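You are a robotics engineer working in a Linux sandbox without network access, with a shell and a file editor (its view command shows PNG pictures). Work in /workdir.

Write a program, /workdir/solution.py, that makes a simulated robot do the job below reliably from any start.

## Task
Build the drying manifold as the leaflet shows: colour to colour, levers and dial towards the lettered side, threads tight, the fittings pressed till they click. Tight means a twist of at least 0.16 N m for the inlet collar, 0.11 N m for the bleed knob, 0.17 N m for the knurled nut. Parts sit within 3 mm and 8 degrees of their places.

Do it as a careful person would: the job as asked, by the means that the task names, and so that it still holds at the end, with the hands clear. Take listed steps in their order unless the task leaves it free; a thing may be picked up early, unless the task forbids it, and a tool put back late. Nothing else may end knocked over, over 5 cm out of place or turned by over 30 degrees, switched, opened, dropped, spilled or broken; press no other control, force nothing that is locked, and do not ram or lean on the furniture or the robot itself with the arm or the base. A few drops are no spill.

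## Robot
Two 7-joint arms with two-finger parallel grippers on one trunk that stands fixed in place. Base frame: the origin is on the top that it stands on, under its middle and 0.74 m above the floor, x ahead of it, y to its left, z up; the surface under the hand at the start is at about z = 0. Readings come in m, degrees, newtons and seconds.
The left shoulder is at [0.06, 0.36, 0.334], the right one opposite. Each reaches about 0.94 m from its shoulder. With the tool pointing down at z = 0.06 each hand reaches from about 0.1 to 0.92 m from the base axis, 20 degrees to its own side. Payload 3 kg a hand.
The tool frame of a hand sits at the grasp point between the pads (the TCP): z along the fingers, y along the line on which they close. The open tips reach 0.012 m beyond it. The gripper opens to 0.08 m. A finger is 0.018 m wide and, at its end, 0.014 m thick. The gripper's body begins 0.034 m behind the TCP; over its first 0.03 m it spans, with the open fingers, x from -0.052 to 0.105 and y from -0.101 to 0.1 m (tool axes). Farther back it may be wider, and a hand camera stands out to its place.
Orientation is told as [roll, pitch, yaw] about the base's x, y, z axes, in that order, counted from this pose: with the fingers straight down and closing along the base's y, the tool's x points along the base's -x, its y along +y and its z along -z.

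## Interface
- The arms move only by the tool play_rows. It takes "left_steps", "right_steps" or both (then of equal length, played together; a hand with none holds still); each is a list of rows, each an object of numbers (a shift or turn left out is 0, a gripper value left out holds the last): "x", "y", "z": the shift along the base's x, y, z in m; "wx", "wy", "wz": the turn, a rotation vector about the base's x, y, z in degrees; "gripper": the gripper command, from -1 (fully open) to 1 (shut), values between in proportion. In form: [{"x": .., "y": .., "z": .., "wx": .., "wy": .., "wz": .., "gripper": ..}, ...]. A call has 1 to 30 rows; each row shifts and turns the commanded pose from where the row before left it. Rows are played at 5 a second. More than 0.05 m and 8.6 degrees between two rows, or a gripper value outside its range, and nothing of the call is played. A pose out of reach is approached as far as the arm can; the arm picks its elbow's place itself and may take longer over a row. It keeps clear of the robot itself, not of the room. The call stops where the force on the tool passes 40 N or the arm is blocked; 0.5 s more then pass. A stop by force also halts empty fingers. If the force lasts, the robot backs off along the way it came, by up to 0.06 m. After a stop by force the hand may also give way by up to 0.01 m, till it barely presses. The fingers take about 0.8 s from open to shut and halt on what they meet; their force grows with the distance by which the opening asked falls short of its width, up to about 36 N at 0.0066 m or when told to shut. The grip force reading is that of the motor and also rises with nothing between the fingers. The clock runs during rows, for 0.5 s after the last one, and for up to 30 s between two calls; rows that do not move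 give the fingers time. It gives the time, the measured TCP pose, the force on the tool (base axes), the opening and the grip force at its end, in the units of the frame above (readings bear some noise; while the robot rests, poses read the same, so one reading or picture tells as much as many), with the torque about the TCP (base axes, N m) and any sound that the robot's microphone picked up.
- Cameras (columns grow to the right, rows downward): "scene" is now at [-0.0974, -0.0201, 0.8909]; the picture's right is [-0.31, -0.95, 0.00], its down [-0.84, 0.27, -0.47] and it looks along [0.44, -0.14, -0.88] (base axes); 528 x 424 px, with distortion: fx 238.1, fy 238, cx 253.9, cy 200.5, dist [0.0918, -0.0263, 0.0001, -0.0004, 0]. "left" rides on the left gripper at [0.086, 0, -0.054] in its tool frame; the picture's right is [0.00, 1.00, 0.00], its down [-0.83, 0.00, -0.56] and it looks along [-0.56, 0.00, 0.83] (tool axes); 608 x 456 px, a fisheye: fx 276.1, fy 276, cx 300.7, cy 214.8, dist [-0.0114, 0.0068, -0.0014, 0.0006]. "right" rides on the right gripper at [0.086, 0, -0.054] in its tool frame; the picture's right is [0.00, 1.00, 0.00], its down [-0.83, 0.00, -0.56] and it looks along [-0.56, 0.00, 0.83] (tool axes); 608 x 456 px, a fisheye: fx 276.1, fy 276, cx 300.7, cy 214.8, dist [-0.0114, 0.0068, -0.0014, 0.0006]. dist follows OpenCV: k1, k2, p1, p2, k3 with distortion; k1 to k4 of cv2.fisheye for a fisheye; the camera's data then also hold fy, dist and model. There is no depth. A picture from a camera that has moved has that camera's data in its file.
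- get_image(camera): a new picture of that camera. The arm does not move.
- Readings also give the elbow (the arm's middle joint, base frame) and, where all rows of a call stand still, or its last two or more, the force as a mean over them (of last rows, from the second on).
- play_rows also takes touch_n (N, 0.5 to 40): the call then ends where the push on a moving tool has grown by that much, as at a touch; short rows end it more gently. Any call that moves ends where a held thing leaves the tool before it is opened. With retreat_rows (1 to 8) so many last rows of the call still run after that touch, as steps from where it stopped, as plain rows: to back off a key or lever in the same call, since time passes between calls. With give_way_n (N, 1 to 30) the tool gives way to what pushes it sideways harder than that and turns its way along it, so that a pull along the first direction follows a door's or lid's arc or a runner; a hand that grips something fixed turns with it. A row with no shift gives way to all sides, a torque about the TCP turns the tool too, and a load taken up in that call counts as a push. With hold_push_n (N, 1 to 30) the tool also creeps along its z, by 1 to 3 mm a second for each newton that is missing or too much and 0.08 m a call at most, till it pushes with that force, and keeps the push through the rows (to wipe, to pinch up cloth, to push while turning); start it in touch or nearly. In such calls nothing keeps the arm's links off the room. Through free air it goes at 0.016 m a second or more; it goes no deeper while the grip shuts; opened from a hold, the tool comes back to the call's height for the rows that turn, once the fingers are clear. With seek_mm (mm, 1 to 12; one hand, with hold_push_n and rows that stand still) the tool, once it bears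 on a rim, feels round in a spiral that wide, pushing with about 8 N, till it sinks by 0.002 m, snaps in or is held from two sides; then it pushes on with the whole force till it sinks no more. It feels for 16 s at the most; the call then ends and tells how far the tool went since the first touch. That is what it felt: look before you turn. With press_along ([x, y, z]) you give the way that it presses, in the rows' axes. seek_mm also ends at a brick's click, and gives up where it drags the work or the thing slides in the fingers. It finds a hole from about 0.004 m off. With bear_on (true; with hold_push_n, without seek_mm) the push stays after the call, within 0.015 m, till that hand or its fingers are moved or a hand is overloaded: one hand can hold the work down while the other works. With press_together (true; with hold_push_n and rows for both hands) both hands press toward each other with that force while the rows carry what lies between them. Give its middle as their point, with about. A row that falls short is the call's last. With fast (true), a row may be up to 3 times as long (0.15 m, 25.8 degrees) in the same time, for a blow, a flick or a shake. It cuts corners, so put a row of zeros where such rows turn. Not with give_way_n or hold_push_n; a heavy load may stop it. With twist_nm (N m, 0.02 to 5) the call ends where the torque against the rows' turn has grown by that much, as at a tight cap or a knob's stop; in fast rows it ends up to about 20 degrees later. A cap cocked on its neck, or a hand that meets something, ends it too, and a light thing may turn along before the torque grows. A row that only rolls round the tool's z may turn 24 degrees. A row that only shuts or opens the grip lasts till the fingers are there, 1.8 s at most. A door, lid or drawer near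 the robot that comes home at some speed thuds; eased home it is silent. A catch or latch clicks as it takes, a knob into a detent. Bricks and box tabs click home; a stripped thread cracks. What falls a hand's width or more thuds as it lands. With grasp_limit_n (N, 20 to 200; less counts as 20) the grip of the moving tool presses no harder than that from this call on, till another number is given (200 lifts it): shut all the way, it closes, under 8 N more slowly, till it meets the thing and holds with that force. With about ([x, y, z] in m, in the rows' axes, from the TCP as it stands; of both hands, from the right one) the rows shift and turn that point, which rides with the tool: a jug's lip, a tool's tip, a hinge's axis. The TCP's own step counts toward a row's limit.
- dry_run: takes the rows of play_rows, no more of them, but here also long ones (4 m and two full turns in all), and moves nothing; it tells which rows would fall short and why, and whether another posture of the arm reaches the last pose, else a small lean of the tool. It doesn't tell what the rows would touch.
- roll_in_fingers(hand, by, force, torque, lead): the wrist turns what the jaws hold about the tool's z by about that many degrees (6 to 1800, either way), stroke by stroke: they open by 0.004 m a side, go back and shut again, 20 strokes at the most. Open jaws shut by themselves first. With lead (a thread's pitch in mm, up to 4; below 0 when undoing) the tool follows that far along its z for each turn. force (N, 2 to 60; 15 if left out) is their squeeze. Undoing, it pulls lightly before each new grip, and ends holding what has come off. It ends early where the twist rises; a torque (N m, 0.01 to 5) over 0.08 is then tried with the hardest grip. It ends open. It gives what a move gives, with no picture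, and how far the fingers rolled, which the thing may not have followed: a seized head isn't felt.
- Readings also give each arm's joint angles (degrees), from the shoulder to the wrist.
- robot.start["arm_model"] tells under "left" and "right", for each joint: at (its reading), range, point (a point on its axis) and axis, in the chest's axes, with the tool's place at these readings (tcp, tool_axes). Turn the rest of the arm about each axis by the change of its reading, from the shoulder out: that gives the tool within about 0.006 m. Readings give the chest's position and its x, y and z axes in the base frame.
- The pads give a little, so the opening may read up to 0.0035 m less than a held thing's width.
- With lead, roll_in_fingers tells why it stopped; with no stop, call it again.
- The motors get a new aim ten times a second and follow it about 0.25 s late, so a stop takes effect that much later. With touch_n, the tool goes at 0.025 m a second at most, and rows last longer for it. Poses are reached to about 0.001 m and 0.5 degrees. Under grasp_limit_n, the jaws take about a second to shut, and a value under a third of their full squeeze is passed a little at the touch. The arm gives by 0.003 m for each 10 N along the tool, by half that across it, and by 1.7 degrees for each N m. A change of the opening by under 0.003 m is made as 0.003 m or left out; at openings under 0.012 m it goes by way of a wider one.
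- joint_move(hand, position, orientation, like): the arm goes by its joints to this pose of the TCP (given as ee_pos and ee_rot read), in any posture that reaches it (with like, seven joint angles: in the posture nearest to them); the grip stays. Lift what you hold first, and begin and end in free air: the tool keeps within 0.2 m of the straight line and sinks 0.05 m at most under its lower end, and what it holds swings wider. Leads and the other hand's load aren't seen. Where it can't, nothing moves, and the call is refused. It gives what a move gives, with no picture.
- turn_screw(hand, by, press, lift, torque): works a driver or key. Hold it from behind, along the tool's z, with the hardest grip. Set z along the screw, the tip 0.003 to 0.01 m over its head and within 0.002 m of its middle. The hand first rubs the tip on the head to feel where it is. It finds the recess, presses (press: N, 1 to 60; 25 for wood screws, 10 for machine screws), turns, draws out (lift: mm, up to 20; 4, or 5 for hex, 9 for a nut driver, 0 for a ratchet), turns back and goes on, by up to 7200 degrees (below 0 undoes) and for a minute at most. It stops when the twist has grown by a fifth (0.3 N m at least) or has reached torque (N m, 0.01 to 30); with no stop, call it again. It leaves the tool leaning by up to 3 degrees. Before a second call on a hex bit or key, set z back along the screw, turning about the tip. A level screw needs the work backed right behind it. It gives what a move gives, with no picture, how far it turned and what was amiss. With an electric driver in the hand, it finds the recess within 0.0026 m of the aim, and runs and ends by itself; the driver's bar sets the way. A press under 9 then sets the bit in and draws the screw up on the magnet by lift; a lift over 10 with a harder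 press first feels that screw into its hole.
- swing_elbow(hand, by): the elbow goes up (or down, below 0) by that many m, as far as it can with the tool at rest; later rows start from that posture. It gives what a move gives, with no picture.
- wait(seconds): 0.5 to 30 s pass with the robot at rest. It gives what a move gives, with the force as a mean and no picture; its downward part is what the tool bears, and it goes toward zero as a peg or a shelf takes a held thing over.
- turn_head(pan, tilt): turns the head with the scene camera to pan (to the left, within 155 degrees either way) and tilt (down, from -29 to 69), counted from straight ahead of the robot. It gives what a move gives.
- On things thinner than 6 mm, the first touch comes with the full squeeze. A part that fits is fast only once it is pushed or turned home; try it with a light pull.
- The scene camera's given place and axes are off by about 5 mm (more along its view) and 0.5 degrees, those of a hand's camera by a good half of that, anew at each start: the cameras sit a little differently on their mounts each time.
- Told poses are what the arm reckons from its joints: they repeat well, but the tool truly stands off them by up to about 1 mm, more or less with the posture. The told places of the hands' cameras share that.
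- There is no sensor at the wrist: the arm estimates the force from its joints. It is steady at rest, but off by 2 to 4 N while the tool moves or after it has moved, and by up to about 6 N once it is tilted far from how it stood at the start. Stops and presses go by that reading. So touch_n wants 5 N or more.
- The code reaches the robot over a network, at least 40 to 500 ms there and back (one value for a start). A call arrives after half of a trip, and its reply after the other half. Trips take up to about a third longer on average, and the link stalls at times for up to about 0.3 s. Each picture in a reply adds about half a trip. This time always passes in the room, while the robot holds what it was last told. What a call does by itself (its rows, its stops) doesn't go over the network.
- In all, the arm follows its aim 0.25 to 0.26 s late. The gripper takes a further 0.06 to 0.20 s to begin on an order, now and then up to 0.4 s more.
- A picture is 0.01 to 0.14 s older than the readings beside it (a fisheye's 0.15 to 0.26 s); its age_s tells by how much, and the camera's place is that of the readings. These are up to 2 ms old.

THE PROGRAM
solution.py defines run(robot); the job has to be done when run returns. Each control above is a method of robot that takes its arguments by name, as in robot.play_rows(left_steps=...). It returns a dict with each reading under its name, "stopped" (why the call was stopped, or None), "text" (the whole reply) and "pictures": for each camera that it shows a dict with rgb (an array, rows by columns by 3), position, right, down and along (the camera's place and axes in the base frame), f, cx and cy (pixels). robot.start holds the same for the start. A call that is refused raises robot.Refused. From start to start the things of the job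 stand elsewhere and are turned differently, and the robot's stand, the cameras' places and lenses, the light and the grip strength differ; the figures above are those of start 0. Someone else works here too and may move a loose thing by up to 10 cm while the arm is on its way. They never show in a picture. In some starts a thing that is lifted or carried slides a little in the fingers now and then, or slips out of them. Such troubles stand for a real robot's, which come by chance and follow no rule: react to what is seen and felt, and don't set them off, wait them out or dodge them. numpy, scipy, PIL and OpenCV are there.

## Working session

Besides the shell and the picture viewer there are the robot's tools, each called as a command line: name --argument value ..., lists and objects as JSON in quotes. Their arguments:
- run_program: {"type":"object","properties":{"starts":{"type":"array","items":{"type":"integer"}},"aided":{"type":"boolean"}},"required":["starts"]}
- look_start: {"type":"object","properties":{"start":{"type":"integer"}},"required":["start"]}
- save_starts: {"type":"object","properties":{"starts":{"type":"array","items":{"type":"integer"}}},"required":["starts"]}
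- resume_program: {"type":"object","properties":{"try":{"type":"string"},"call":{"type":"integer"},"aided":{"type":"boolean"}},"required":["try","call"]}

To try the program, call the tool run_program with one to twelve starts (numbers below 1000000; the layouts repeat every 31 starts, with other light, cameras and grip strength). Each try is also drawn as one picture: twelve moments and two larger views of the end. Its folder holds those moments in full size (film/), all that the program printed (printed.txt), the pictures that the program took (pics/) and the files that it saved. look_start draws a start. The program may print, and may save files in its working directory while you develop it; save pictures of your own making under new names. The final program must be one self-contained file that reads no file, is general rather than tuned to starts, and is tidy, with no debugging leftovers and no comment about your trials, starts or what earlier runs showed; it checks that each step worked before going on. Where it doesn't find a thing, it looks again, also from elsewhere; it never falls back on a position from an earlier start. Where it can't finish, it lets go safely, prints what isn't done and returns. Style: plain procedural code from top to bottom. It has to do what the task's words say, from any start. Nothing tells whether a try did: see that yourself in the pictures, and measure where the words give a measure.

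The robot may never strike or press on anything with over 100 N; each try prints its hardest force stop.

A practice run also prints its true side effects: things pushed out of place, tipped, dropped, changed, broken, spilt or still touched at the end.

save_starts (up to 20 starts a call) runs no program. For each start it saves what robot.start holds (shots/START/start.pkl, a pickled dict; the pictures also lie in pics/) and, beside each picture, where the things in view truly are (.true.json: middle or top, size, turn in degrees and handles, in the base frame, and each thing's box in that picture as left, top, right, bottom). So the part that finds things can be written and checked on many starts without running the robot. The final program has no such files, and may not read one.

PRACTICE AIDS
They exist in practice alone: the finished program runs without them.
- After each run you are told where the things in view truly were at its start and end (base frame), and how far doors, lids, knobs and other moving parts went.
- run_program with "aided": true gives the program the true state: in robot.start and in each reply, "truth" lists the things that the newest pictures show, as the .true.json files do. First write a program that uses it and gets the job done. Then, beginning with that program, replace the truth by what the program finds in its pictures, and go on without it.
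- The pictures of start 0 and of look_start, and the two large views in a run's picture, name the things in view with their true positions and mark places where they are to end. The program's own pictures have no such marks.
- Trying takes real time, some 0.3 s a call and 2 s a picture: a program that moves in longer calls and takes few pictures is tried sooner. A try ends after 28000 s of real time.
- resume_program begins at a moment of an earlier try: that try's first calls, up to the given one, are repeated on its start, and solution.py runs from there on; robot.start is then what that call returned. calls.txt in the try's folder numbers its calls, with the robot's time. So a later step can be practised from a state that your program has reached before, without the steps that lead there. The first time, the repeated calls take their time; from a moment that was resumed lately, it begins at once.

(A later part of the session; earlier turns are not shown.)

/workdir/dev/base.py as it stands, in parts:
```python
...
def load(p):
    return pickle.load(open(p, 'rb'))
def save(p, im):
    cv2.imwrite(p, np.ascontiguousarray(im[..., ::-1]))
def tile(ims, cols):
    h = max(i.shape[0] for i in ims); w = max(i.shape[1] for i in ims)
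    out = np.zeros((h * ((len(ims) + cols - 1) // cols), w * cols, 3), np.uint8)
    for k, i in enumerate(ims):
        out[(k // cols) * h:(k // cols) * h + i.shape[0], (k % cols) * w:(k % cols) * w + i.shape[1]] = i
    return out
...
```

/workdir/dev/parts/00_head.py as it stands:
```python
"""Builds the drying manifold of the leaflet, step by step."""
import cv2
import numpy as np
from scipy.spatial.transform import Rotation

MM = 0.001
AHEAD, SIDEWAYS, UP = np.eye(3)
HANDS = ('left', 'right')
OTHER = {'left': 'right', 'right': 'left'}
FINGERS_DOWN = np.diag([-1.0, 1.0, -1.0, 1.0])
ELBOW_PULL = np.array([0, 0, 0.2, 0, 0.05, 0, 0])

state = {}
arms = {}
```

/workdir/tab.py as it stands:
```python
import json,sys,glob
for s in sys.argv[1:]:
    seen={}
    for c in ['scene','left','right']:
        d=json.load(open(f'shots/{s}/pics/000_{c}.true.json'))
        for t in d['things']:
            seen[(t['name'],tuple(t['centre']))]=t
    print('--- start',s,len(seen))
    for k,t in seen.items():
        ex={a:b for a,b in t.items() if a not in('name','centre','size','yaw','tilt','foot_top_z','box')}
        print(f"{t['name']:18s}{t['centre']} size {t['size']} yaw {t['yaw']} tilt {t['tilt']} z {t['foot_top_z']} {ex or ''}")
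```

```bash
cd /workdir && cat dev/base.py dev/collect.py dev/cal0.py && ls runs
```

```text
import numpy as np, cv2, pickle, time
from scipy.spatial.transform import Rotation as Rot
R0 = np.diag([-1.0, 1.0, -1.0])
S = {}
def note(r):
    S['r'] = r
    return r
def rpy2R(rpy):
    return Rot.from_euler('xyz', rpy, degrees=True).as_matrix() @ R0
def R2rpy(R):
    return Rot.from_matrix(R @ R0).as_euler('xyz', degrees=True)
def pose(h):
    r = S['r']
    return np.array(r[h + '_ee_pos'], float), rpy2R(r[h + '_ee_rot'])
def rows_to(p0, R0_, p, R, step=0.045, turn=8.0):
    d = np.array(p) - p0
    w = Rot.from_matrix(R @ R0_.T).as_rotvec(degrees=True)
    n = max(1, int(np.ceil(max(np.linalg.norm(d) / step, np.linalg.norm(w) / turn))))
    return [dict(x=d[0]/n, y=d[1]/n, z=d[2]/n, wx=w[0]/n, wy=w[1]/n, wz=w[2]/n) for _ in range(n)]
def go(robot, h, p, R=None, grip=None, **kw):
    p0, Rn = pose(h)
    if R is None: R = Rn
    rows = rows_to(p0, Rn, p, R)
    if grip is not None: rows[0]['gripper'] = grip
    while rows:
        r = note(robot.play_rows(**{h + '_steps': rows[:30]}, **kw)); rows = rows[30:]
        if r['stopped']:
            print('stopped', r['stopped']); break
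    return r
def snap(robot, cam, name):
    r = robot.get_image(camera=cam)
    pic = r['pictures'][cam]
    pickle.dump(dict(pic=pic, read={k: v for k, v in S['r'].items() if k != 'pictures'}, truth=r.get('truth')), open(name + '.pkl', 'wb'))
    return r
CAMP = np.array([0.086, 0, -0.054])
CAMR = np.array([[0, 1, 0], [-0.8272, 0, -0.5619], [-0.5619, 0, 0.8272]]).T
def tool_for_view(target, dist, yaw, pitch):
    R = rpy2R([0, pitch, yaw])
    along = R @ CAMR[:, 2]
    cam = np.array(target) - dist * along
    return cam - R @ CAMP, R
def project(pic, P):
    P = np.asarray(P, float)
    M = np.stack([pic['right'], pic['down'], pic['along']])
    Q = (P - pic['position']) @ M.T
    k = pic['dist']
    if pic['model'] == 'fisheye':
        r = np.hypot(Q[..., 0], Q[..., 1]) + 1e-12
        th = np.arctan2(r, Q[..., 2]); t2 = th * th
        s = th * (1 + t2 * (k[0] + t2 * (k[1] + t2 * (k[2] + t2 * k[3])))) / r
        return np.stack([pic['cx'] + pic['f'] * s * Q[..., 0], pic['cy'] + pic['fy'] * s * Q[..., 1]], -1)
    x = Q[..., 0] / Q[..., 2]; y = Q[..., 1] / Q[..., 2]; r2 = x * x + y * y
    g = 1 + r2 * (k[0] + r2 * (k[1] + r2 * k[4]))
    return np.stack([pic['cx'] + pic['f'] * (x * g + 2 * k[2] * x * y + k[3] * (r2 + 2 * x * x)), pic['cy'] + pic['fy'] * (y * g + k[2] * (r2 + 2 * y * y) + 2 * k[3] * x * y)], -1)
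def rays(pic, uv):
    uv = np.asarray(uv, float)
    x = (uv[..., 0] - pic['cx']) / pic['f']; y = (uv[..., 1] - pic['cy']) / pic['fy']
    k = pic['dist']; rd = np.hypot(x, y) + 1e-12; th = rd.copy()
    for _ in range(6):
        t2 = th * th
        th = rd / (1 + t2 * (k[0] + t2 * (k[1] + t2 * (k[2] + t2 * k[3]))))
    d = np.stack([np.sin(th) * x / rd, np.sin(th) * y / rd, np.cos(th)], -1)
    return d @ np.stack([pic['right'], pic['down'], pic['along']])
def plane_view(pic, centre, u, v, half, res):
    n = int(round(2 * half[0] / res)); m = int(round(2 * half[1] / res))
    a = (np.arange(n) - (n - 1) / 2) * res; b = (np.arange(m) - (m - 1) / 2) * res
    P = np.array(centre) + a[None, :, None] * np.array(u) + b[:, None, None] * np.array(v)
    uv = project(pic, P).astype(np.float32)
    return cv2.remap(pic['rgb'], uv[..., 0], uv[..., 1], cv2.INTER_CUBIC)
def zoom(pic, target, half, res, up=(0, 0, 1)):
    d = np.array(target) - pic['position']; d /= np.linalg.norm(d)
    u = np.cross(d, up); u /= np.linalg.norm(u); v = np.cross(d, u)
    return plane_view(pic, target, u, v, half, res)
def load(p):
    return pickle.load(open(p, 'rb'))
def save(p, im):
    cv2.imwrite(p, np.ascontiguousarray(im[..., ::-1]))
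def tile(ims, cols):
    h = max(i.shape[0] for i in ims); w = max(i.shape[1] for i in ims)
    out = np.zeros((h * ((len(ims) + cols - 1) // cols), w * cols, 3), np.uint8)
    for k, i in enumerate(ims):
        out[(k // cols) * h:(k // cols) * h + i.shape[0], (k % cols) * w:(k % cols) * w + i.shape[1]] = i
    return out
def grid(im, half, res, step=0.01, c=(0, 0), sg=(1, 1)):
    im = np.ascontiguousarray(im).copy(); h, w = im.shape[:2]
    ov = im.copy()
    for ax, n in ((0, w), (1, h)):
        lo = c[ax] - half[ax]; hi = c[ax] + half[ax]
        for g in np.arange(np.ceil(lo / step), np.floor(hi / step) + 1) * step:
            p = int(round(sg[ax] * (g - c[ax]) / res + (n - 1) / 2))
            if ax == 0:
                cv2.line(ov, (p, 0), (p, h), (0, 255, 255), 1); cv2.putText(im, f'{g*1000:.0f}', (p + 1, 10), 0, 0.35, (255, 255, 0), 1); cv2.putText(ov, f'{g*1000:.0f}', (p + 1, 10), 0, 0.35, (255, 255, 0), 1)
            else:
                cv2.line(ov, (0, p), (w, p), (0, 255, 255), 1); cv2.putText(im, f'{g*1000:.0f}', (1, p - 1), 0, 0.35, (255, 255, 0), 1); cv2.putText(ov, f'{g*1000:.0f}', (1, p - 1), 0, 0.35, (255, 255, 0), 1)
    return cv2.addWeighted(im, 0.7, ov, 0.3, 0)
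def corr(pic,c):
    M=np.stack([pic['right'],pic['down'],pic['along']])
    q=dict(pic); q['position']=pic['position']+c[:3]@M
    M2=Rot.from_rotvec(c[3:]).as_matrix().T@M
    q['right'],q['down'],q['along']=M2
    return q
def unit(v):
    v = np.asarray(v, float); return v / np.linalg.norm(v)
def frame(z, x):
    z = unit(z); x = unit(np.asarray(x, float) - z * np.dot(x, z)); return np.stack([x, np.cross(z, x), z], 1)
def fk(m, q):
    R = np.eye(3); t = np.zeros(3); pts = []; axs = []
    for a, p, q0, qi in zip(m['axis'], m['point'], m['at'], q):
        a = np.array(a); p = np.array(p)
        pts.append(R @ p + t); axs.append(R @ a)
        Q = cv2.Rodrigues(unit(a) * np.radians(qi - q0))[0]
        t = R @ (p - Q @ p) + t; R = R @ Q
    c = np.array(S['r']['chest position'])
    return R @ m['tcp'] + t + c, R @ np.array(m['tool_axes']).T, np.array(pts) + c, np.array(axs)
def ik(m, p, R, q, rest, n=60):
    q = np.array(q, float); lo, hi = np.array(m['range']).T
    for i in range(n):
        P, Q, pts, axs = fk(m, q)
        e = np.r_[p - P, 0.3 * cv2.Rodrigues(R @ Q.T)[0].ravel()]
        J = np.vstack([np.cross(axs, P - pts).T, 0.3 * axs.T])
        Ji = J.T @ np.linalg.inv(J @ J.T + 1e-4 * np.eye(6))
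        dq = np.degrees(Ji @ e) + (0.2 if i < n - 10 else 0) * (np.eye(7) - Ji @ J) @ ((rest - q) * [0, 0, 1, 0, 0.3, 0, 0])
        q = np.clip(q + dq * min(1, 20 / abs(dq).max()), lo + 3, hi - 3)
    return q, np.linalg.norm(e)
def via(robot, h, p, R, turn=None, grip=None, **kw):
    """rows with an explicit way round: turn = extra spin about base z in degrees"""
    p0, Rn = pose(h)
    if turn:
        Rm = Rot.from_rotvec([0, 0, turn], degrees=True).as_matrix() @ Rn
        go(robot, h, p0, Rm)
    return go(robot, h, p, R, grip=grip, **kw)
def hold(robot, h, n=2, grip=None, **kw):
    rows = [dict() for _ in range(n)]
    rows[0] = dict(x=0.0) if grip is None else dict(gripper=grip)
    return note(robot.play_rows(**{h + '_steps': rows}, **kw))
def opening(w):
    return 1 - 2 * w / 0.08
def say(tag, h):
    r = S['r']
    skip = ('text', 'truth', 'pictures', 'chest position', 'chest axes', 'head pan, tilt', 't')
    ex = {k: v for k, v in r.items() if k not in skip and not k.startswith(('left', 'right')) and v is not None}
    print(tag, h, r[h + '_ee_pos'], r[h + '_ee_rot'], 'F', r[h + '_ft_force'], 'M', r[h + '_moment'], 'w', r[h + '_width'], r[h + '_grasp_force'], {k[:30]: v for k, v in ex.items() if not k.startswith('stopped in')})
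def truth(name):
    for t in S['r'].get('truth') or []:
        if t['name'] == name: print('   truth', t['name'], t['centre'], t['yaw'], t['tilt'], t['foot_top_z'])
exec(open('/workdir/dev/parts/00_head.py').read()); exec(open('/workdir/dev/parts/10_basics.py').read())
import sys, pickle, time
sys.path.insert(0, '/workdir/dev')
import base
def rows_for(start, path):
    rows = []
    for pose in path:
        d, w = gap(start, pose); n = max(1, int(np.ceil(max(np.linalg.norm(d) / 0.048, np.linalg.norm(w) / 8.3))))
        rows += [dict(zip(('x', 'y', 'z', 'wx', 'wy', 'wz'), np.r_[d, w] / n)) for _ in range(n)]
        start = pose
    return rows
def move(robot, h, path):
    rows = rows_for(tool(h), path) + [dict(x=0.0)] * 2
    while rows:
        r = state['reading'] = robot.play_rows(**{h + '_steps': rows[:30]}); rows = rows[30:]
    e = apart(tool(h), path[-1])
    if e[0] > 0.004 or e[1] > 2: print('short', h, e, r['stopped'], [(k, v) for k, v in r.items() if k.startswith(h + ' ')], joints(h))
def view(cam, yaw, pitch):
    T = tool_down([0, 0, 0], yaw, pitch)
    return shift(np.array(cam) - apply(T, [0.086, 0, -0.054])) @ T
def run(robot):
    state['reading'] = robot.start; read_arms(robot.start)
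    c = [t for t in robot.start['truth'] if t['name'] == 'manifold block'][0]['centre']
    pics = []
    def snap(cam):
        r = robot.get_image(camera=cam); p = r['pictures'][cam]
        pics.append(dict(p, cam=cam, tool=tool(cam) if cam != 'scene' else None, truth=r['truth'], q=joints(cam) if cam != 'scene' else None))
    park = {'left': tool_down([0.33, 0.68, 0.3], 30), 'right': tool_down([0.33, -0.68, 0.3], -30)}
    for h in HANDS:
        p = tool(h)[:3, 3]
        move(robot, h, [tool_down([min(max(p[0], 0.42), 0.5), p[1], 0.33]), tool_down([0.45, park[h][1, 3] * 0.8, 0.3]), park[h]])
    snap('scene')
    for h, s in (('left', 1), ('right', -1)):
        first = True
        for dx, dy, z, yaw, pitch in ((0.04, 0.28, 0.24, 0, 15), (-0.12, 0.27, 0.24, 0, 34), (-0.13, 0.09, 0.24, 0, 34), (0.04, 0.09, 0.24, 0, 15),
                                      (0.0, 0.10, 0.21, -90, 10), (0.07, 0.02, 0.24, -180, 15), (0.0, 0.02, 0.21, -90, 34), (-0.09, 0.0, 0.19, 0, 10), (0.03, 0.10, 0.22, 70, 5)):
            T = view([c[0] + dx, c[1] + s * dy, z], s * yaw, pitch)
            move(robot, h, ([tool_down([0.45, park[h][1, 3] * 0.8, 0.28])] if first else []) + [T]); first = False
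            snap(h)
        move(robot, h, [tool_down([0.45, park[h][1, 3] * 0.8, 0.28]), park[h]])
    pickle.dump(dict(pics=pics, start={k: v for k, v in robot.start.items() if k != 'pictures'}), open('survey.pkl', 'wb'))
import sys; sys.path.insert(0,'/workdir/dev')
from base import *
from scipy.optimize import least_squares
from scipy.ndimage import map_coordinates
D='runs/006_start1/'
pics=[load(D+f'cal{k}.pkl')['pic'] for k in range(9)]+[load(f'runs/005_start1/{n}.pkl')['pic'] for n in ('top0','top1','top2','front0','front1')]
def corr(pic,c):
    M=np.stack([pic['right'],pic['down'],pic['along']])
    q=dict(pic); q['position']=pic['position']+c[:3]@M
    M2=Rot.from_rotvec(c[3:]).as_matrix().T@M
    q['right'],q['down'],q['along']=M2
    return q
def ringpts(b):
    a=np.linspace(0,2*np.pi,36,endpoint=False)
    x,y,z,yaw,r,pitch=b
    c,s=np.cos(yaw),np.sin(yaw)
    C=np.array([[x-s*k*pitch,y+c*k*pitch,z] for k in np.arange(6)-2.5])
    N=np.stack([np.cos(a),np.sin(a),0*a],-1)
    return (C[:,None]+r*N).reshape(-1,3),np.tile(N,(6,1))
def search(pic,P,N,w):
    uv=project(pic,P); n=project(pic,P+1e-4*N)-uv
    T=np.cross(N,[0,0,1]); t=project(pic,P+1e-4*T)-uv; t/=np.linalg.norm(t,axis=1)[:,None]
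    n-=t*(n*t).sum(1)[:,None]; n/=np.linalg.norm(n,axis=1)[:,None]
    s=np.arange(-w,w+.01,.25)
    q=uv[:,None]+s[None,:,None]*n[:,None]
    im=pic['rgb'].astype(np.float32)
    v=cv2.remap(im,q[...,0].astype(np.float32),q[...,1].astype(np.float32),cv2.INTER_CUBIC)
    g=np.linalg.norm(v[:,6:]-v[:,:-6],axis=2); ss=s[3:-3]
    # outside must be orange
    o=v[:,6:]; g=g*(o[...,0]>1.3*o[...,1])
    g2=np.maximum(g-0.6*g.max(1)[:,None],0)*(abs(ss[None]-ss[g.argmax(1)][:,None])<2)
    off=(g2*ss).sum(1)/(g2.sum(1)+1e-9)
    ok=(g.max(1)>20)&(uv[:,1]<285)&(uv[:,1]>5)&(np.hypot(uv[:,0]-300,uv[:,1]-215)<270)
    return uv+off[:,None]*n,n,ok
x=np.array([0,0,0,0,0,0,0.367,0.02,0.045,0,0.0148,0.048])
for w in (7,5,3,2.5,2.5):
    P,N=ringpts(x[6:]); obs=[search(corr(p,x[:6]),P,N,w) for p in pics]
    def res(x,sp=False):
        P,N=ringpts(x[6:])
        r=[((project(corr(p,x[:6]),P)-u)*n).sum(1)[ok] for p,(u,n,ok) in zip(pics,obs)]
        return r if sp else np.concatenate(r)
    x=least_squares(res,x,loss='cauchy',f_scale=0.5,x_scale=1e-3).x
    print(np.round(x*1000,2),[round(float(np.median(abs(r))),2) for r in res(x,True)])
np.save('dev/cal1_left.npy',x[:6])
002_start1
004_start1
005_start1
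006_start1
007_start1
008_start3
009_start3
010_start17
010_start6
```

```bash
cd /workdir && python - <<'E'
import sys; sys.path.insert(0,'dev')
from base import *
d=load('runs/010_start17/survey.pkl')
P=d['pics']
print(len(P),[p['cam'] for p in P])
save('/tmp/a.png',tile([p['rgb'] for p in P[1:7]],3))
save('/tmp/b.png',tile([p['rgb'] for p in P[10:16]],3))
save('/tmp/c.png',cv2.resize(P[0]['rgb'],None,fx=2,fy=2,interpolation=cv2.INTER_CUBIC))
print(P[1]['truth'][0]); print({k:v for k,v in P[1].items() if k not in('rgb','truth')})
E
python tab.py 17; ls shots/0 shots/0/pics
```

```text
19 ['scene', 'left', 'left', 'left', 'left', 'left', 'left', 'left', 'left', 'left', 'right', 'right', 'right', 'right', 'right', 'right', 'right', 'right', 'right']
{'name': 'manifold block', 'centre': [0.373, -0.173, 0.04], 'size': [0.3, 0.128, 0.061], 'yaw': 92.0, 'tilt': 0, 'foot_top_z': [0.009, 0.07]}
{'position': array([0.4128, 0.1071, 0.2405]), 'right': array([-3.e-04,  1.e+00,  3.e-04]), 'down': array([9.451e-01, 2.000e-04, 3.271e-01]), 'along': array([ 3.271e-01,  4.000e-04, -9.451e-01]), 'f': 276.1, 'cx': 300.7, 'cy': 214.8, 'fy': 276.0, 'dist': array([-0.0114,  0.0068, -0.0014,  0.0006]), 'model': 'fisheye', 'age_s': 0.237, 'cam': 'left', 'tool': array([[-0.96547263,  0.        , -0.26050451,  0.482     ],
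       [ 0.        ,  1.        ,  0.        ,  0.1065    ],
       [ 0.26050451,  0.        , -0.96547263,  0.166     ],
       [ 0.        ,  0.        ,  0.        ,  1.        ]]), 'q': array([ 28.4,  11.4,   0.4, 128.5,   8.9,  53.7,  22.8])}
--- start 17 16
manifold block    [0.373, -0.173, 0.04] size [0.3, 0.128, 0.061] yaw 92.0 tilt 0 z [0.009, 0.07] 
pleated filter    [0.493, -0.005, 0.03] size [0.036, 0.036, 0.042] yaw -8.0 tilt 0 z [0.009, 0.051] 
hanging eye       [0.251, -0.46, 0.037] size [0.112, 0.026, 0.056] yaw -135.0 tilt 0 z [0.009, 0.065] 
inlet collar      [0.473, 0.105, 0.034] size [0.056, 0.056, 0.05] yaw -90.0 tilt 0 z [0.009, 0.059] 
knurled nut       [0.246, -0.13, 0.019] size [0.025, 0.025, 0.019] yaw -104.0 tilt 0 z [0.009, 0.028] 
knurled nut       [0.136, -0.118, 0.01] size [0.025, 0.025, 0.019] yaw -126.0 tilt 0 z [0.0, 0.019] 
bleed knob        [0.467, -0.373, 0.022] size [0.026, 0.026, 0.026] yaw -36.0 tilt 0 z [0.009, 0.035] 
pressure gauge    [0.481, -0.468, 0.018] size [0.04, 0.018, 0.065] yaw 142.0 tilt 90 z [0.009, 0.027] 
blanking stopper  [0.26, 0.094, 0.019] size [0.02, 0.02, 0.028] yaw 136.0 tilt 90 z [0.005, 0.033] 
blanking stopper  [0.546, 0.11, 0.01] size [0.02, 0.02, 0.028] yaw -14.0 tilt 90 z [0.0, 0.02] 
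red valve         [0.256, -0.229, 0.017] size [0.02, 0.028, 0.048] yaw -169.0 tilt 90 z [0.003, 0.032] 
blue valve        [0.544, 0.068, 0.01] size [0.02, 0.028, 0.048] yaw 175.0 tilt 90 z [-0.001, 0.022] 
yellow valve      [0.266, -0.079, 0.017] size [0.02, 0.028, 0.048] yaw -7.0 tilt 90 z [0.003, 0.032] 
green valve       [0.389, 0.006, 0.036] size [0.02, 0.028, 0.048] yaw -90.0 tilt 0 z [0.012, 0.06] 
red hose tail     [0.422, -0.461, 0.017] size [0.017, 0.017, 0.046] yaw -169.0 tilt 90 z [0.007, 0.027] 
blue hose tail    [0.465, -0.268, 0.017] size [0.017, 0.017, 0.046] yaw 121.0 tilt 90 z [0.007, 0.027] 
shots/0:
pics
start.pkl

shots/0/pics:
000_left.json
000_left.png
000_left.true.json
000_right.json
000_right.png
000_right.true.json
000_scene.json
000_scene.png
000_scene.true.json
```

View /tmp/a.png

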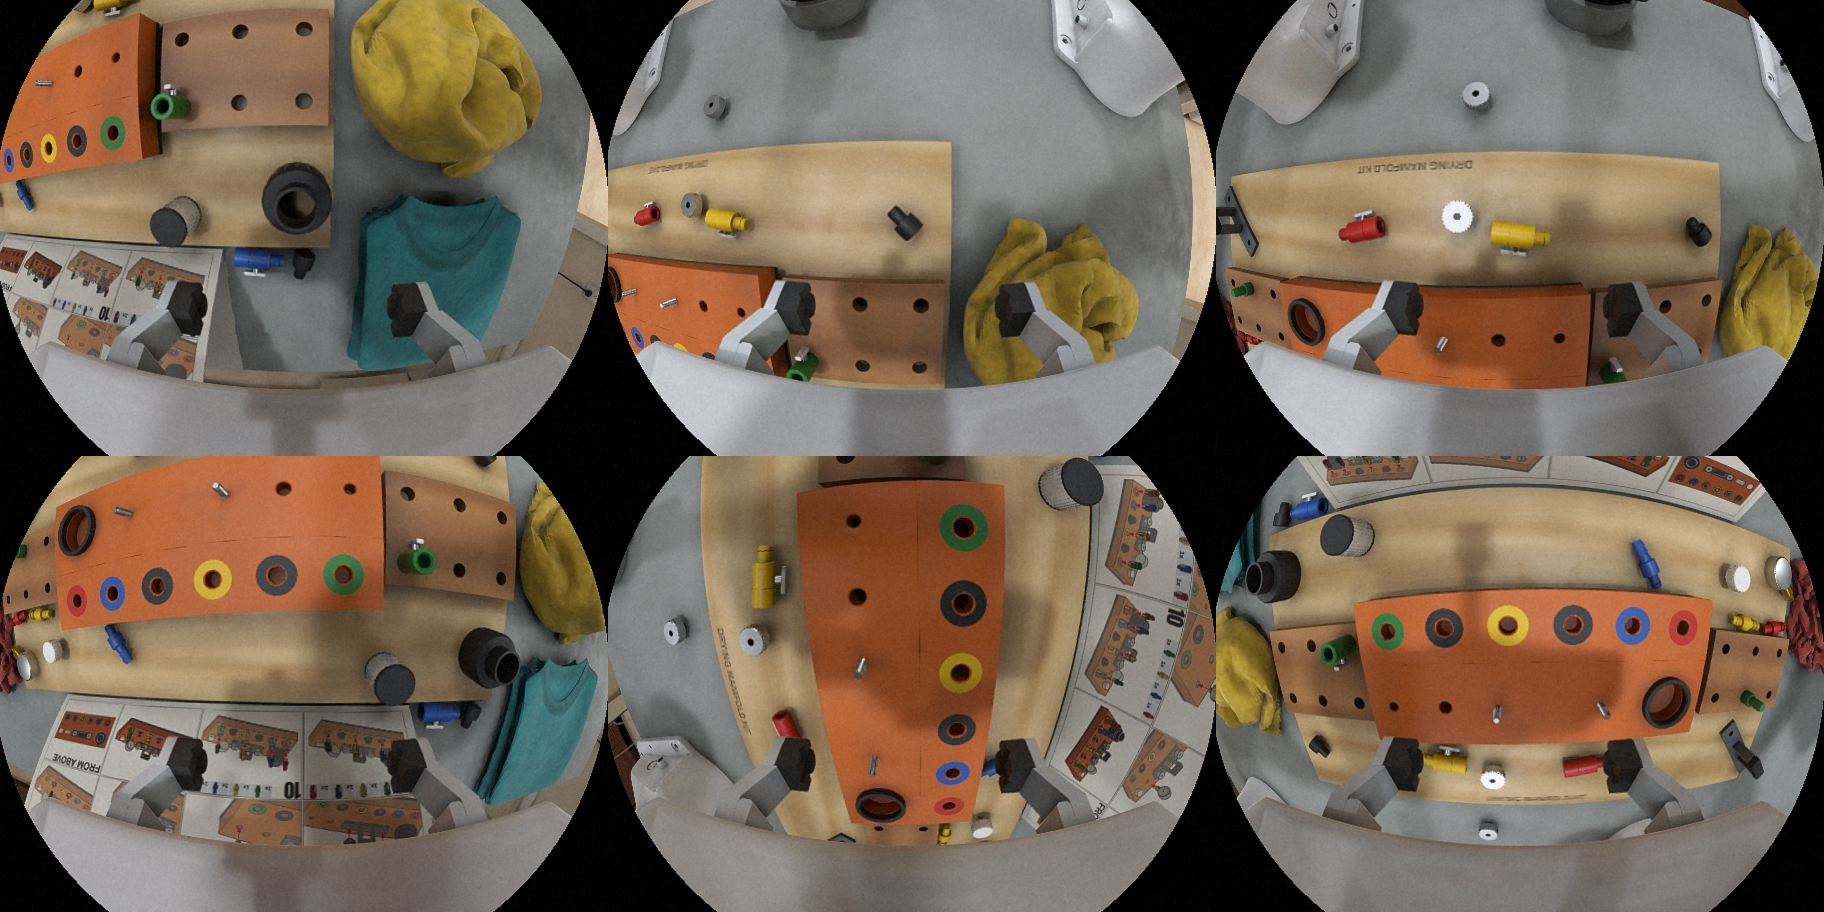

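View /tmp/b.png

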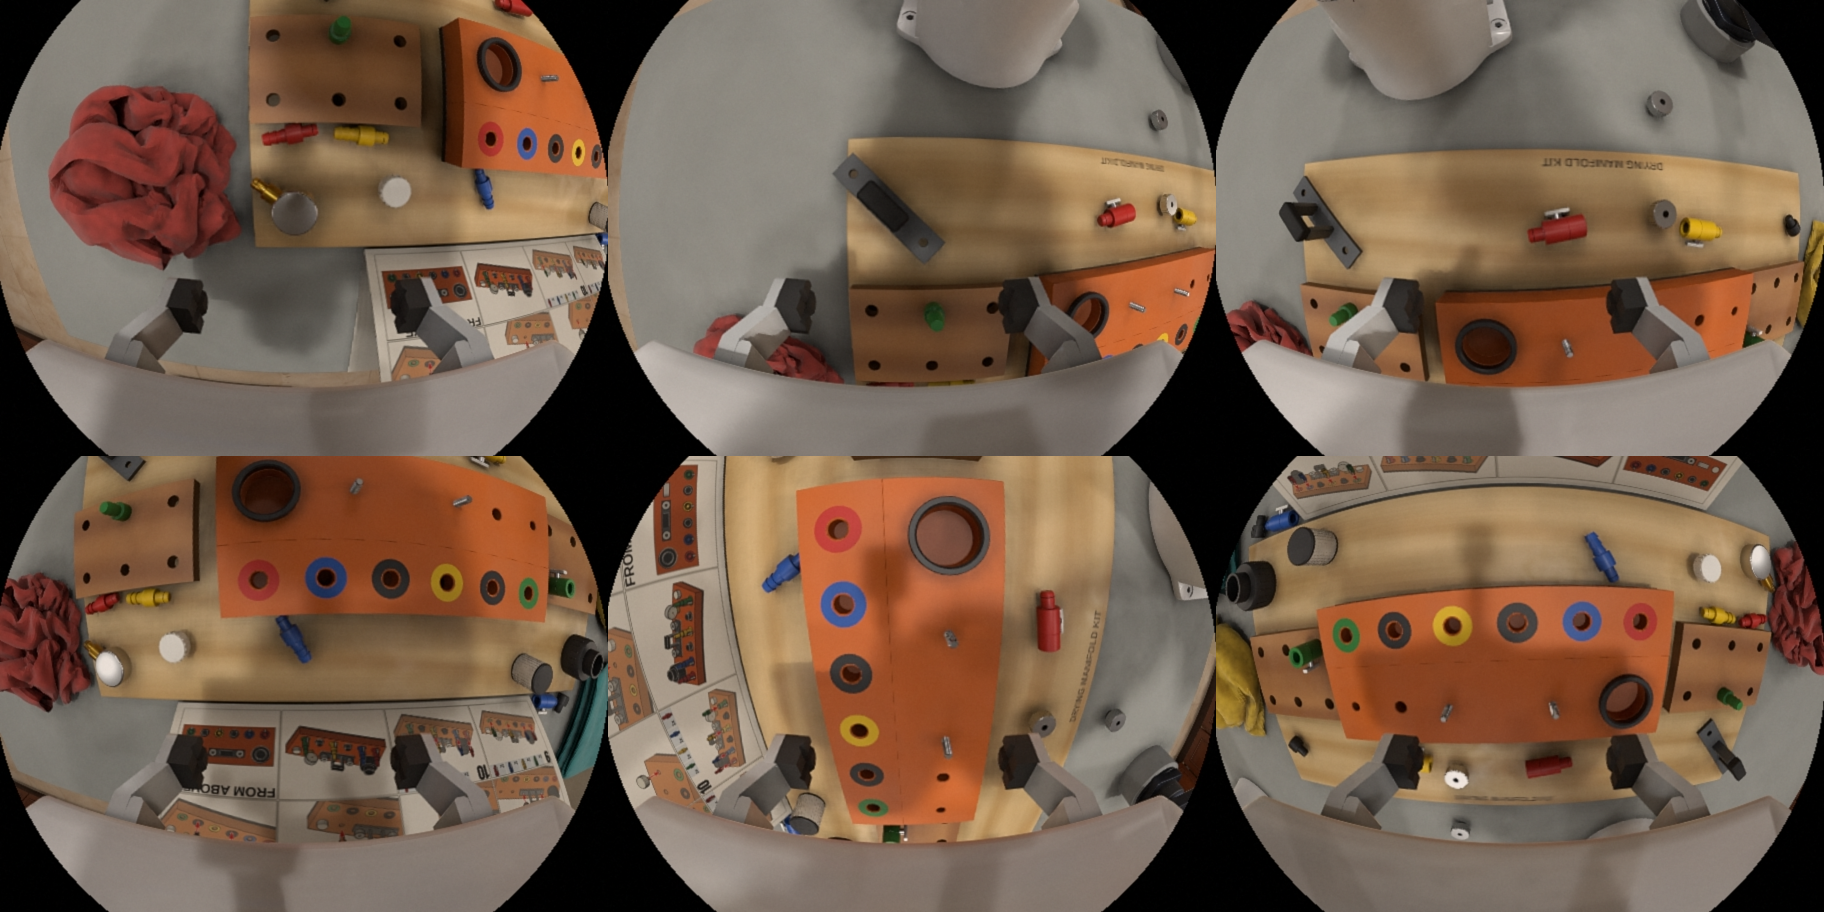

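View /tmp/c.png

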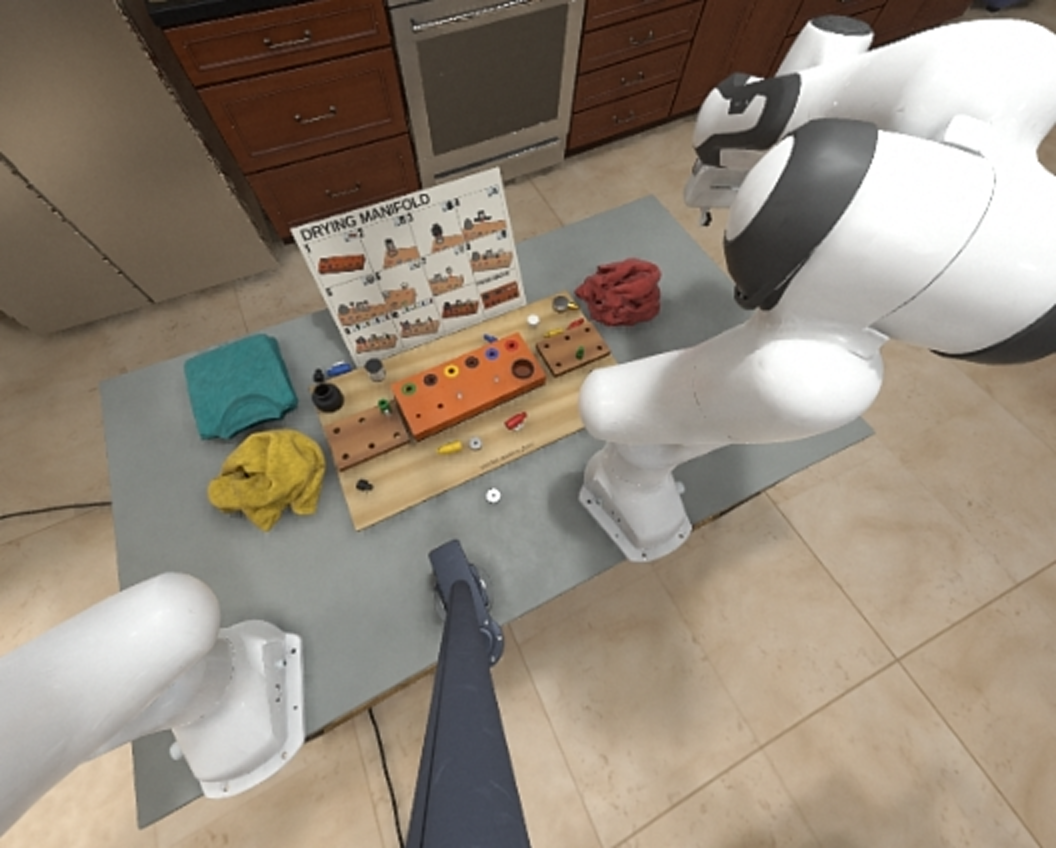

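```bash
cd /workdir && ls runs/007_start1 && sed -n 1,200p runs/007_start1/solution.py 2>/dev/null | head -80; python - <<'E'
import pickle,numpy as np
for k in range(31):
    s=pickle.load(open(f'shots/{k}/start.pkl','rb'))
    print(k,s['left_ee_pos'],s['left_ee_rot'],s['right_ee_pos'],s['right_ee_rot'],s['head pan, tilt'],s['chest position'])
print(s['arm_model']['left']); print(s.keys())
E
```

```text
a0.pkl
a1.pkl
a2.pkl
a3.pkl
b0.pkl
b1.pkl
b2.pkl
b3.pkl
b4.pkl
calls.txt
film
film.png
pics
printed.txt
s0.pkl
solution.py
import sys
sys.path.insert(0, '/workdir/dev')
from base import *
def run(robot):
    t0 = time.time()
    note(robot.start)
    go(robot, 'left', [0.35, 0.2, 0.3], rpy2R([0,0,0]))
    go(robot, 'right', [0.35, -0.3, 0.3], rpy2R([0,0,0]))
    a = np.array([np.cos(np.radians(19)), np.sin(np.radians(19)), 0])
    tip = np.array([0.2692, 0.1166, 0.019]) - 0.024 * a
    R = frame([0,0,-1], -a); p = tip + 0.003 * a; p[2] = 0.0225
    go(robot, 'left', p + [0,0,0.06], R, grip=opening(0.03))
    go(robot, 'left', p, R); say('down', 'left')
    hold(robot, 'left', 1, grip=1); say('shut', 'left')
    go(robot, 'left', p + [0,0,0.15], R); hold(robot, 'left'); say('up', 'left'); snap(robot, 'left', 'a0'); truth('yellow valve')
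    H = np.array([0.3, 0.0, 0.22])
    a = unit([0,-1,1]); RA = frame([0,-1,-1], -a)
    go(robot, 'left', H, RA); say('present', 'left')
    tip = H - 0.003 * a + 0.0035 * RA[:, 2]
    RB = frame(-a, [-1,0,0])
    go(robot, 'right', tip + 0.10 * a, RB, grip=opening(0.034)); hold(robot, 'right'); say('near', 'right')
    snap(robot, 'right', 'b0'); snap(robot, 'left', 'a1'); truth('yellow valve')
    p0, _ = pose('right'); d = tip + 0.02 * a - p0
    print(robot.dry_run(right_steps=[dict(x=d[0], y=d[1], z=d[2])])['text'])
    go(robot, 'right', tip + 0.042 * a, RB); hold(robot, 'right'); say('at', 'right'); print(tip + 0.042 * a)
    snap(robot, 'right', 'b1'); snap(robot, 'left', 'a2'); snap(robot, 'scene', 's0')
    hold(robot, 'right', 1, grip=1); say('shut', 'right'); say('shut', 'left')
    hold(robot, 'left', 1, grip=opening(0.03)); say('open', 'left'); truth('yellow valve')
    go(robot, 'left', H - 0.06 * RA[:, 2] - 0.02 * a); snap(robot, 'left', 'a3')
    go(robot, 'left', [0.35, 0.35, 0.3], rpy2R([0,0,0]))
    port = np.array([0.367, -0.004, 0.049])
    R = rpy2R([0,0,0])
    go(robot, 'right', port + [0,0,0.12], R)
    go(robot, 'right', port + [0,0,0.05], R); hold(robot, 'right'); say('hover', 'right'); snap(robot, 'right', 'b2'); truth('yellow valve')
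    go(robot, 'right', port + [0.0015,0,0.043], R)
    hold(robot, 'right', 10, hold_push_n=12, seek_mm=5); say('seek', 'right'); print(S['r']['text']); truth('yellow valve')
    snap(robot, 'right', 'b3')
    hold(robot, 'right', 10, hold_push_n=28); say('push', 'right'); truth('yellow valve')
    hold(robot, 'right', 1, grip=opening(0.034))
    go(robot, 'right', port + [0,0,0.1], R); hold(robot, 'right'); snap(robot, 'right', 'b4'); truth('yellow valve')
    print(time.time() - t0)
0 [0.6311, 0.0333, 0.274] [0.0, 0.0, 0.0] [0.4203, -0.5241, 0.2778] [0.0, 0.0, 0.0] [-17.8, 62.2] [0.0001, 0.0001, 0.334]
1 [0.5994, 0.2248, 0.3069] [0.0, 0.0, 0.1] [0.5536, -0.238, 0.2982] [0.0, 0.0, 0.0] [-4.8, 64.5] [0.0, 0.0, 0.334]
2 [0.5938, 0.0087, 0.3015] [0.0, 0.0, -0.1] [0.4685, -0.4497, 0.3097] [0.0, 0.0, 0.0] [-16.1, 63.2] [-0.0002, -0.0002, 0.3338]
3 [0.4851, -0.0111, 0.3299] [0.0, 0.0, 0.0] [0.3718, -0.505, 0.3647] [0.1, 0.0, -0.1] [-18.0, 61.6] [-0.0, 0.0001, 0.3339]
4 [0.6369, -0.0341, 0.3219] [0.0, 0.0, 0.0] [0.4163, -0.4597, 0.3363] [0.0, 0.0, 0.0] [-10.0, 62.3] [-0.0, -0.0001, 0.3342]
5 [0.4845, -0.0335, 0.2863] [0.0, -0.1, -0.1] [0.4386, -0.5188, 0.3395] [0.0, 0.0, 0.0] [-17.8, 62.3] [0.0, 0.0001, 0.3343]
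6 [0.4789, -0.0817, 0.3597] [0.0, 0.0, 0.0] [0.4225, -0.5387, 0.3709] [-0.1, 0.1, 0.1] [-28.7, 61.2] [-0.0001, 0.0, 0.334]
7 [0.5968, 0.0557, 0.2682] [0.0, 0.0, 0.0] [0.485, -0.4761, 0.3249] [0.0, 0.0, 0.0] [-18.2, 62.6] [-0.0, 0.0, 0.3337]
8 [0.54, -0.0449, 0.3317] [0.0, 0.0, 0.0] [0.4415, -0.5055, 0.263] [0.1, 0.0, -0.1] [-18.2, 61.8] [0.0001, -0.0001, 0.334]
9 [0.5189, 0.1318, 0.3171] [0.0, 0.0, 0.0] [0.4968, -0.4518, 0.2723] [0.0, 0.0, 0.0] [-14.9, 62.3] [-0.0, -0.0002, 0.3342]
10 [0.5535, 0.0824, 0.2668] [0.0, 0.0, 0.0] [0.4444, -0.3767, 0.356] [0.0, 0.0, 0.0] [-19.9, 61.1] [0.0, -0.0, 0.334]
11 [0.6035, 0.0591, 0.324] [0.1, -0.1, 0.0] [0.4622, -0.3748, 0.3118] [-0.1, 0.1, 0.1] [-9.5, 61.9] [-0.0001, -0.0001, 0.334]
12 [0.5423, 0.0839, 0.3376] [0.0, 0.1, 0.1] [0.6035, -0.3296, 0.3146] [0.0, 0.1, -0.1] [-9.2, 61.2] [0.0, -0.0001, 0.334]
13 [0.6319, -0.0339, 0.2996] [0.0, 0.1, 0.1] [0.4112, -0.4477, 0.371] [0.0, 0.0, 0.0] [-26.8, 62.3] [-0.0001, -0.0001, 0.334]
14 [0.4653, 0.4682, 0.3455] [0.0, 0.0, 0.0] [0.5916, -0.0214, 0.3054] [0.0, 0.0, 0.1] [18.4, 63.0] [-0.0, 0.0, 0.3341]
15 [0.4852, 0.0137, 0.3514] [0.0, -0.1, 0.0] [0.338, -0.455, 0.3136] [0.0, 0.1, 0.0] [-14.4, 60.9] [0.0, 0.0001, 0.334]
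16 [0.5576, -0.0456, 0.2876] [0.0, 0.0, 0.0] [0.4995, -0.4344, 0.3611] [0.1, 0.0, 0.1] [-10.3, 61.9] [0.0001, 0.0, 0.334]
17 [0.5566, -0.0565, 0.352] [0.0, 0.0, 0.0] [0.3615, -0.3845, 0.3417] [0.0, 0.0, 0.1] [-26.2, 62.2] [0.0, -0.0001, 0.3339]
18 [0.4847, 0.0161, 0.3508] [0.0, 0.0, -0.1] [0.3902, -0.4121, 0.365] [0.0, 0.0, 0.1] [-20.8, 62.7] [0.0, 0.0001, 0.3338]
19 [0.5519, 0.3374, 0.2748] [0.0, 0.0, 0.0] [0.5782, -0.1457, 0.3301] [0.0, 0.0, 0.0] [2.2, 62.9] [0.0001, -0.0001, 0.334]
20 [0.6383, -0.0473, 0.2655] [0.0, 0.0, 0.0] [0.3762, -0.4818, 0.3519] [0.0, 0.0, 0.0] [-17.0, 62.7] [0.0, 0.0001, 0.3342]
21 [0.6626, 0.2074, 0.3257] [0.0, 0.1, 0.0] [0.5258, -0.2894, 0.2792] [0.0, 0.1, -0.1] [-2.6, 64.3] [0.0001, -0.0, 0.3341]
22 [0.4767, -0.0912, 0.3611] [0.0, 0.0, 0.0] [0.4071, -0.5338, 0.3584] [0.0, 0.0, 0.0] [-18.6, 62.4] [-0.0, 0.0001, 0.3339]
23 [0.5189, -0.0558, 0.3377] [0.1, -0.1, 0.0] [0.3123, -0.4279, 0.3192] [-0.1, -0.1, 0.1] [-16.7, 61.2] [-0.0, -0.0, 0.3341]
24 [0.5177, -0.0156, 0.3521] [0.0, 0.0, 0.0] [0.4695, -0.5024, 0.3069] [0.0, 0.0, 0.0] [-13.2, 61.8] [0.0, 0.0, 0.334]
25 [0.5743, 0.0864, 0.3028] [0.0, 0.0, 0.0] [0.4007, -0.3672, 0.3258] [-0.1, 0.0, 0.1] [-20.9, 63.4] [-0.0001, -0.0, 0.3339]
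26 [0.5802, -0.0445, 0.3247] [0.0, 0.0, 0.0] [0.4007, -0.5216, 0.3189] [0.0, 0.1, 0.0] [-14.8, 61.8] [-0.0001, -0.0, 0.3341]
27 [0.6345, 0.0237, 0.2965] [0.0, 0.0, 0.1] [0.4708, -0.5006, 0.3558] [0.0, 0.0, 0.0] [-17.7, 61.7] [0.0, -0.0001, 0.3342]
28 [0.5497, -0.1055, 0.32] [0.0, 0.0, 0.0] [0.3859, -0.5554, 0.3199] [0.0, 0.0, 0.1] [-23.6, 59.9] [-0.0, 0.0001, 0.334]
29 [0.5784, 0.0804, 0.3375] [0.0, 0.1, 0.0] [0.4919, -0.4574, 0.2801] [0.0, 0.1, -0.1] [-27.6, 68.8] [0.0, 0.0, 0.3341]
30 [0.4789, 0.0789, 0.3547] [0.1, 0.0, 0.0] [0.418, -0.3722, 0.3195] [-0.1, 0.1, 0.1] [-20.4, 63.4] [0.0, -0.0001, 0.3342]
{'at': [63.53, -9.46, -28.32, 124.64, -5.03, 63.84, 37.73], 'range': [[-164.0, 164.0], [-99.0, 99.0], [-164.0, 164.0], [6.0, 174.0], [-164.0, 164.0], [-33.0, 179.0], [-209.0, 119.0]], 'point': [[0.06, 0.36, 0.0], [0.06, 0.36, 0.0], [0.0369, 0.4065, 0.3117], [0.1038, 0.3598, 0.3237], [0.4094, 0.1324, 0.2278], [0.4094, 0.1324, 0.2278], [0.4789, 0.0786, 0.1207]], 'axis': [[0.0, 0.0, -1.0], [0.8951, 0.4458, 0.0], [0.0733, -0.1471, -0.9864], [0.5794, 0.8113, -0.078], [-0.7095, 0.5491, 0.4418], [0.6123, 0.7906, 0.0007], [0.0004, -0.0012, 1.0]], 'slides': [False, False, False, False, False, False, False], 'tcp': [0.4789, 0.0788, 0.0207], 'tool_axes': [[-1.0, 0.0005, 0.0004], [0.0005, 1.0, 0.0012], [-0.0004, 0.0012, -1.0]]}
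dict_keys(['stopped', 'text', 't', 'left_ee_pos', 'left_ee_rot', 'left_ft_force', 'left_moment', 'left_width', 'left_grasp_force', 'left_joint angles', 'left_elbow', 'right_ee_pos', 'right_ee_rot', 'right_ft_force', 'right_moment', 'right_width', 'right_grasp_force', 'right_joint angles', 'right_elbow', 'chest position', 'chest axes', 'head pan, tilt', 'pictures', 'arm_model'])
```

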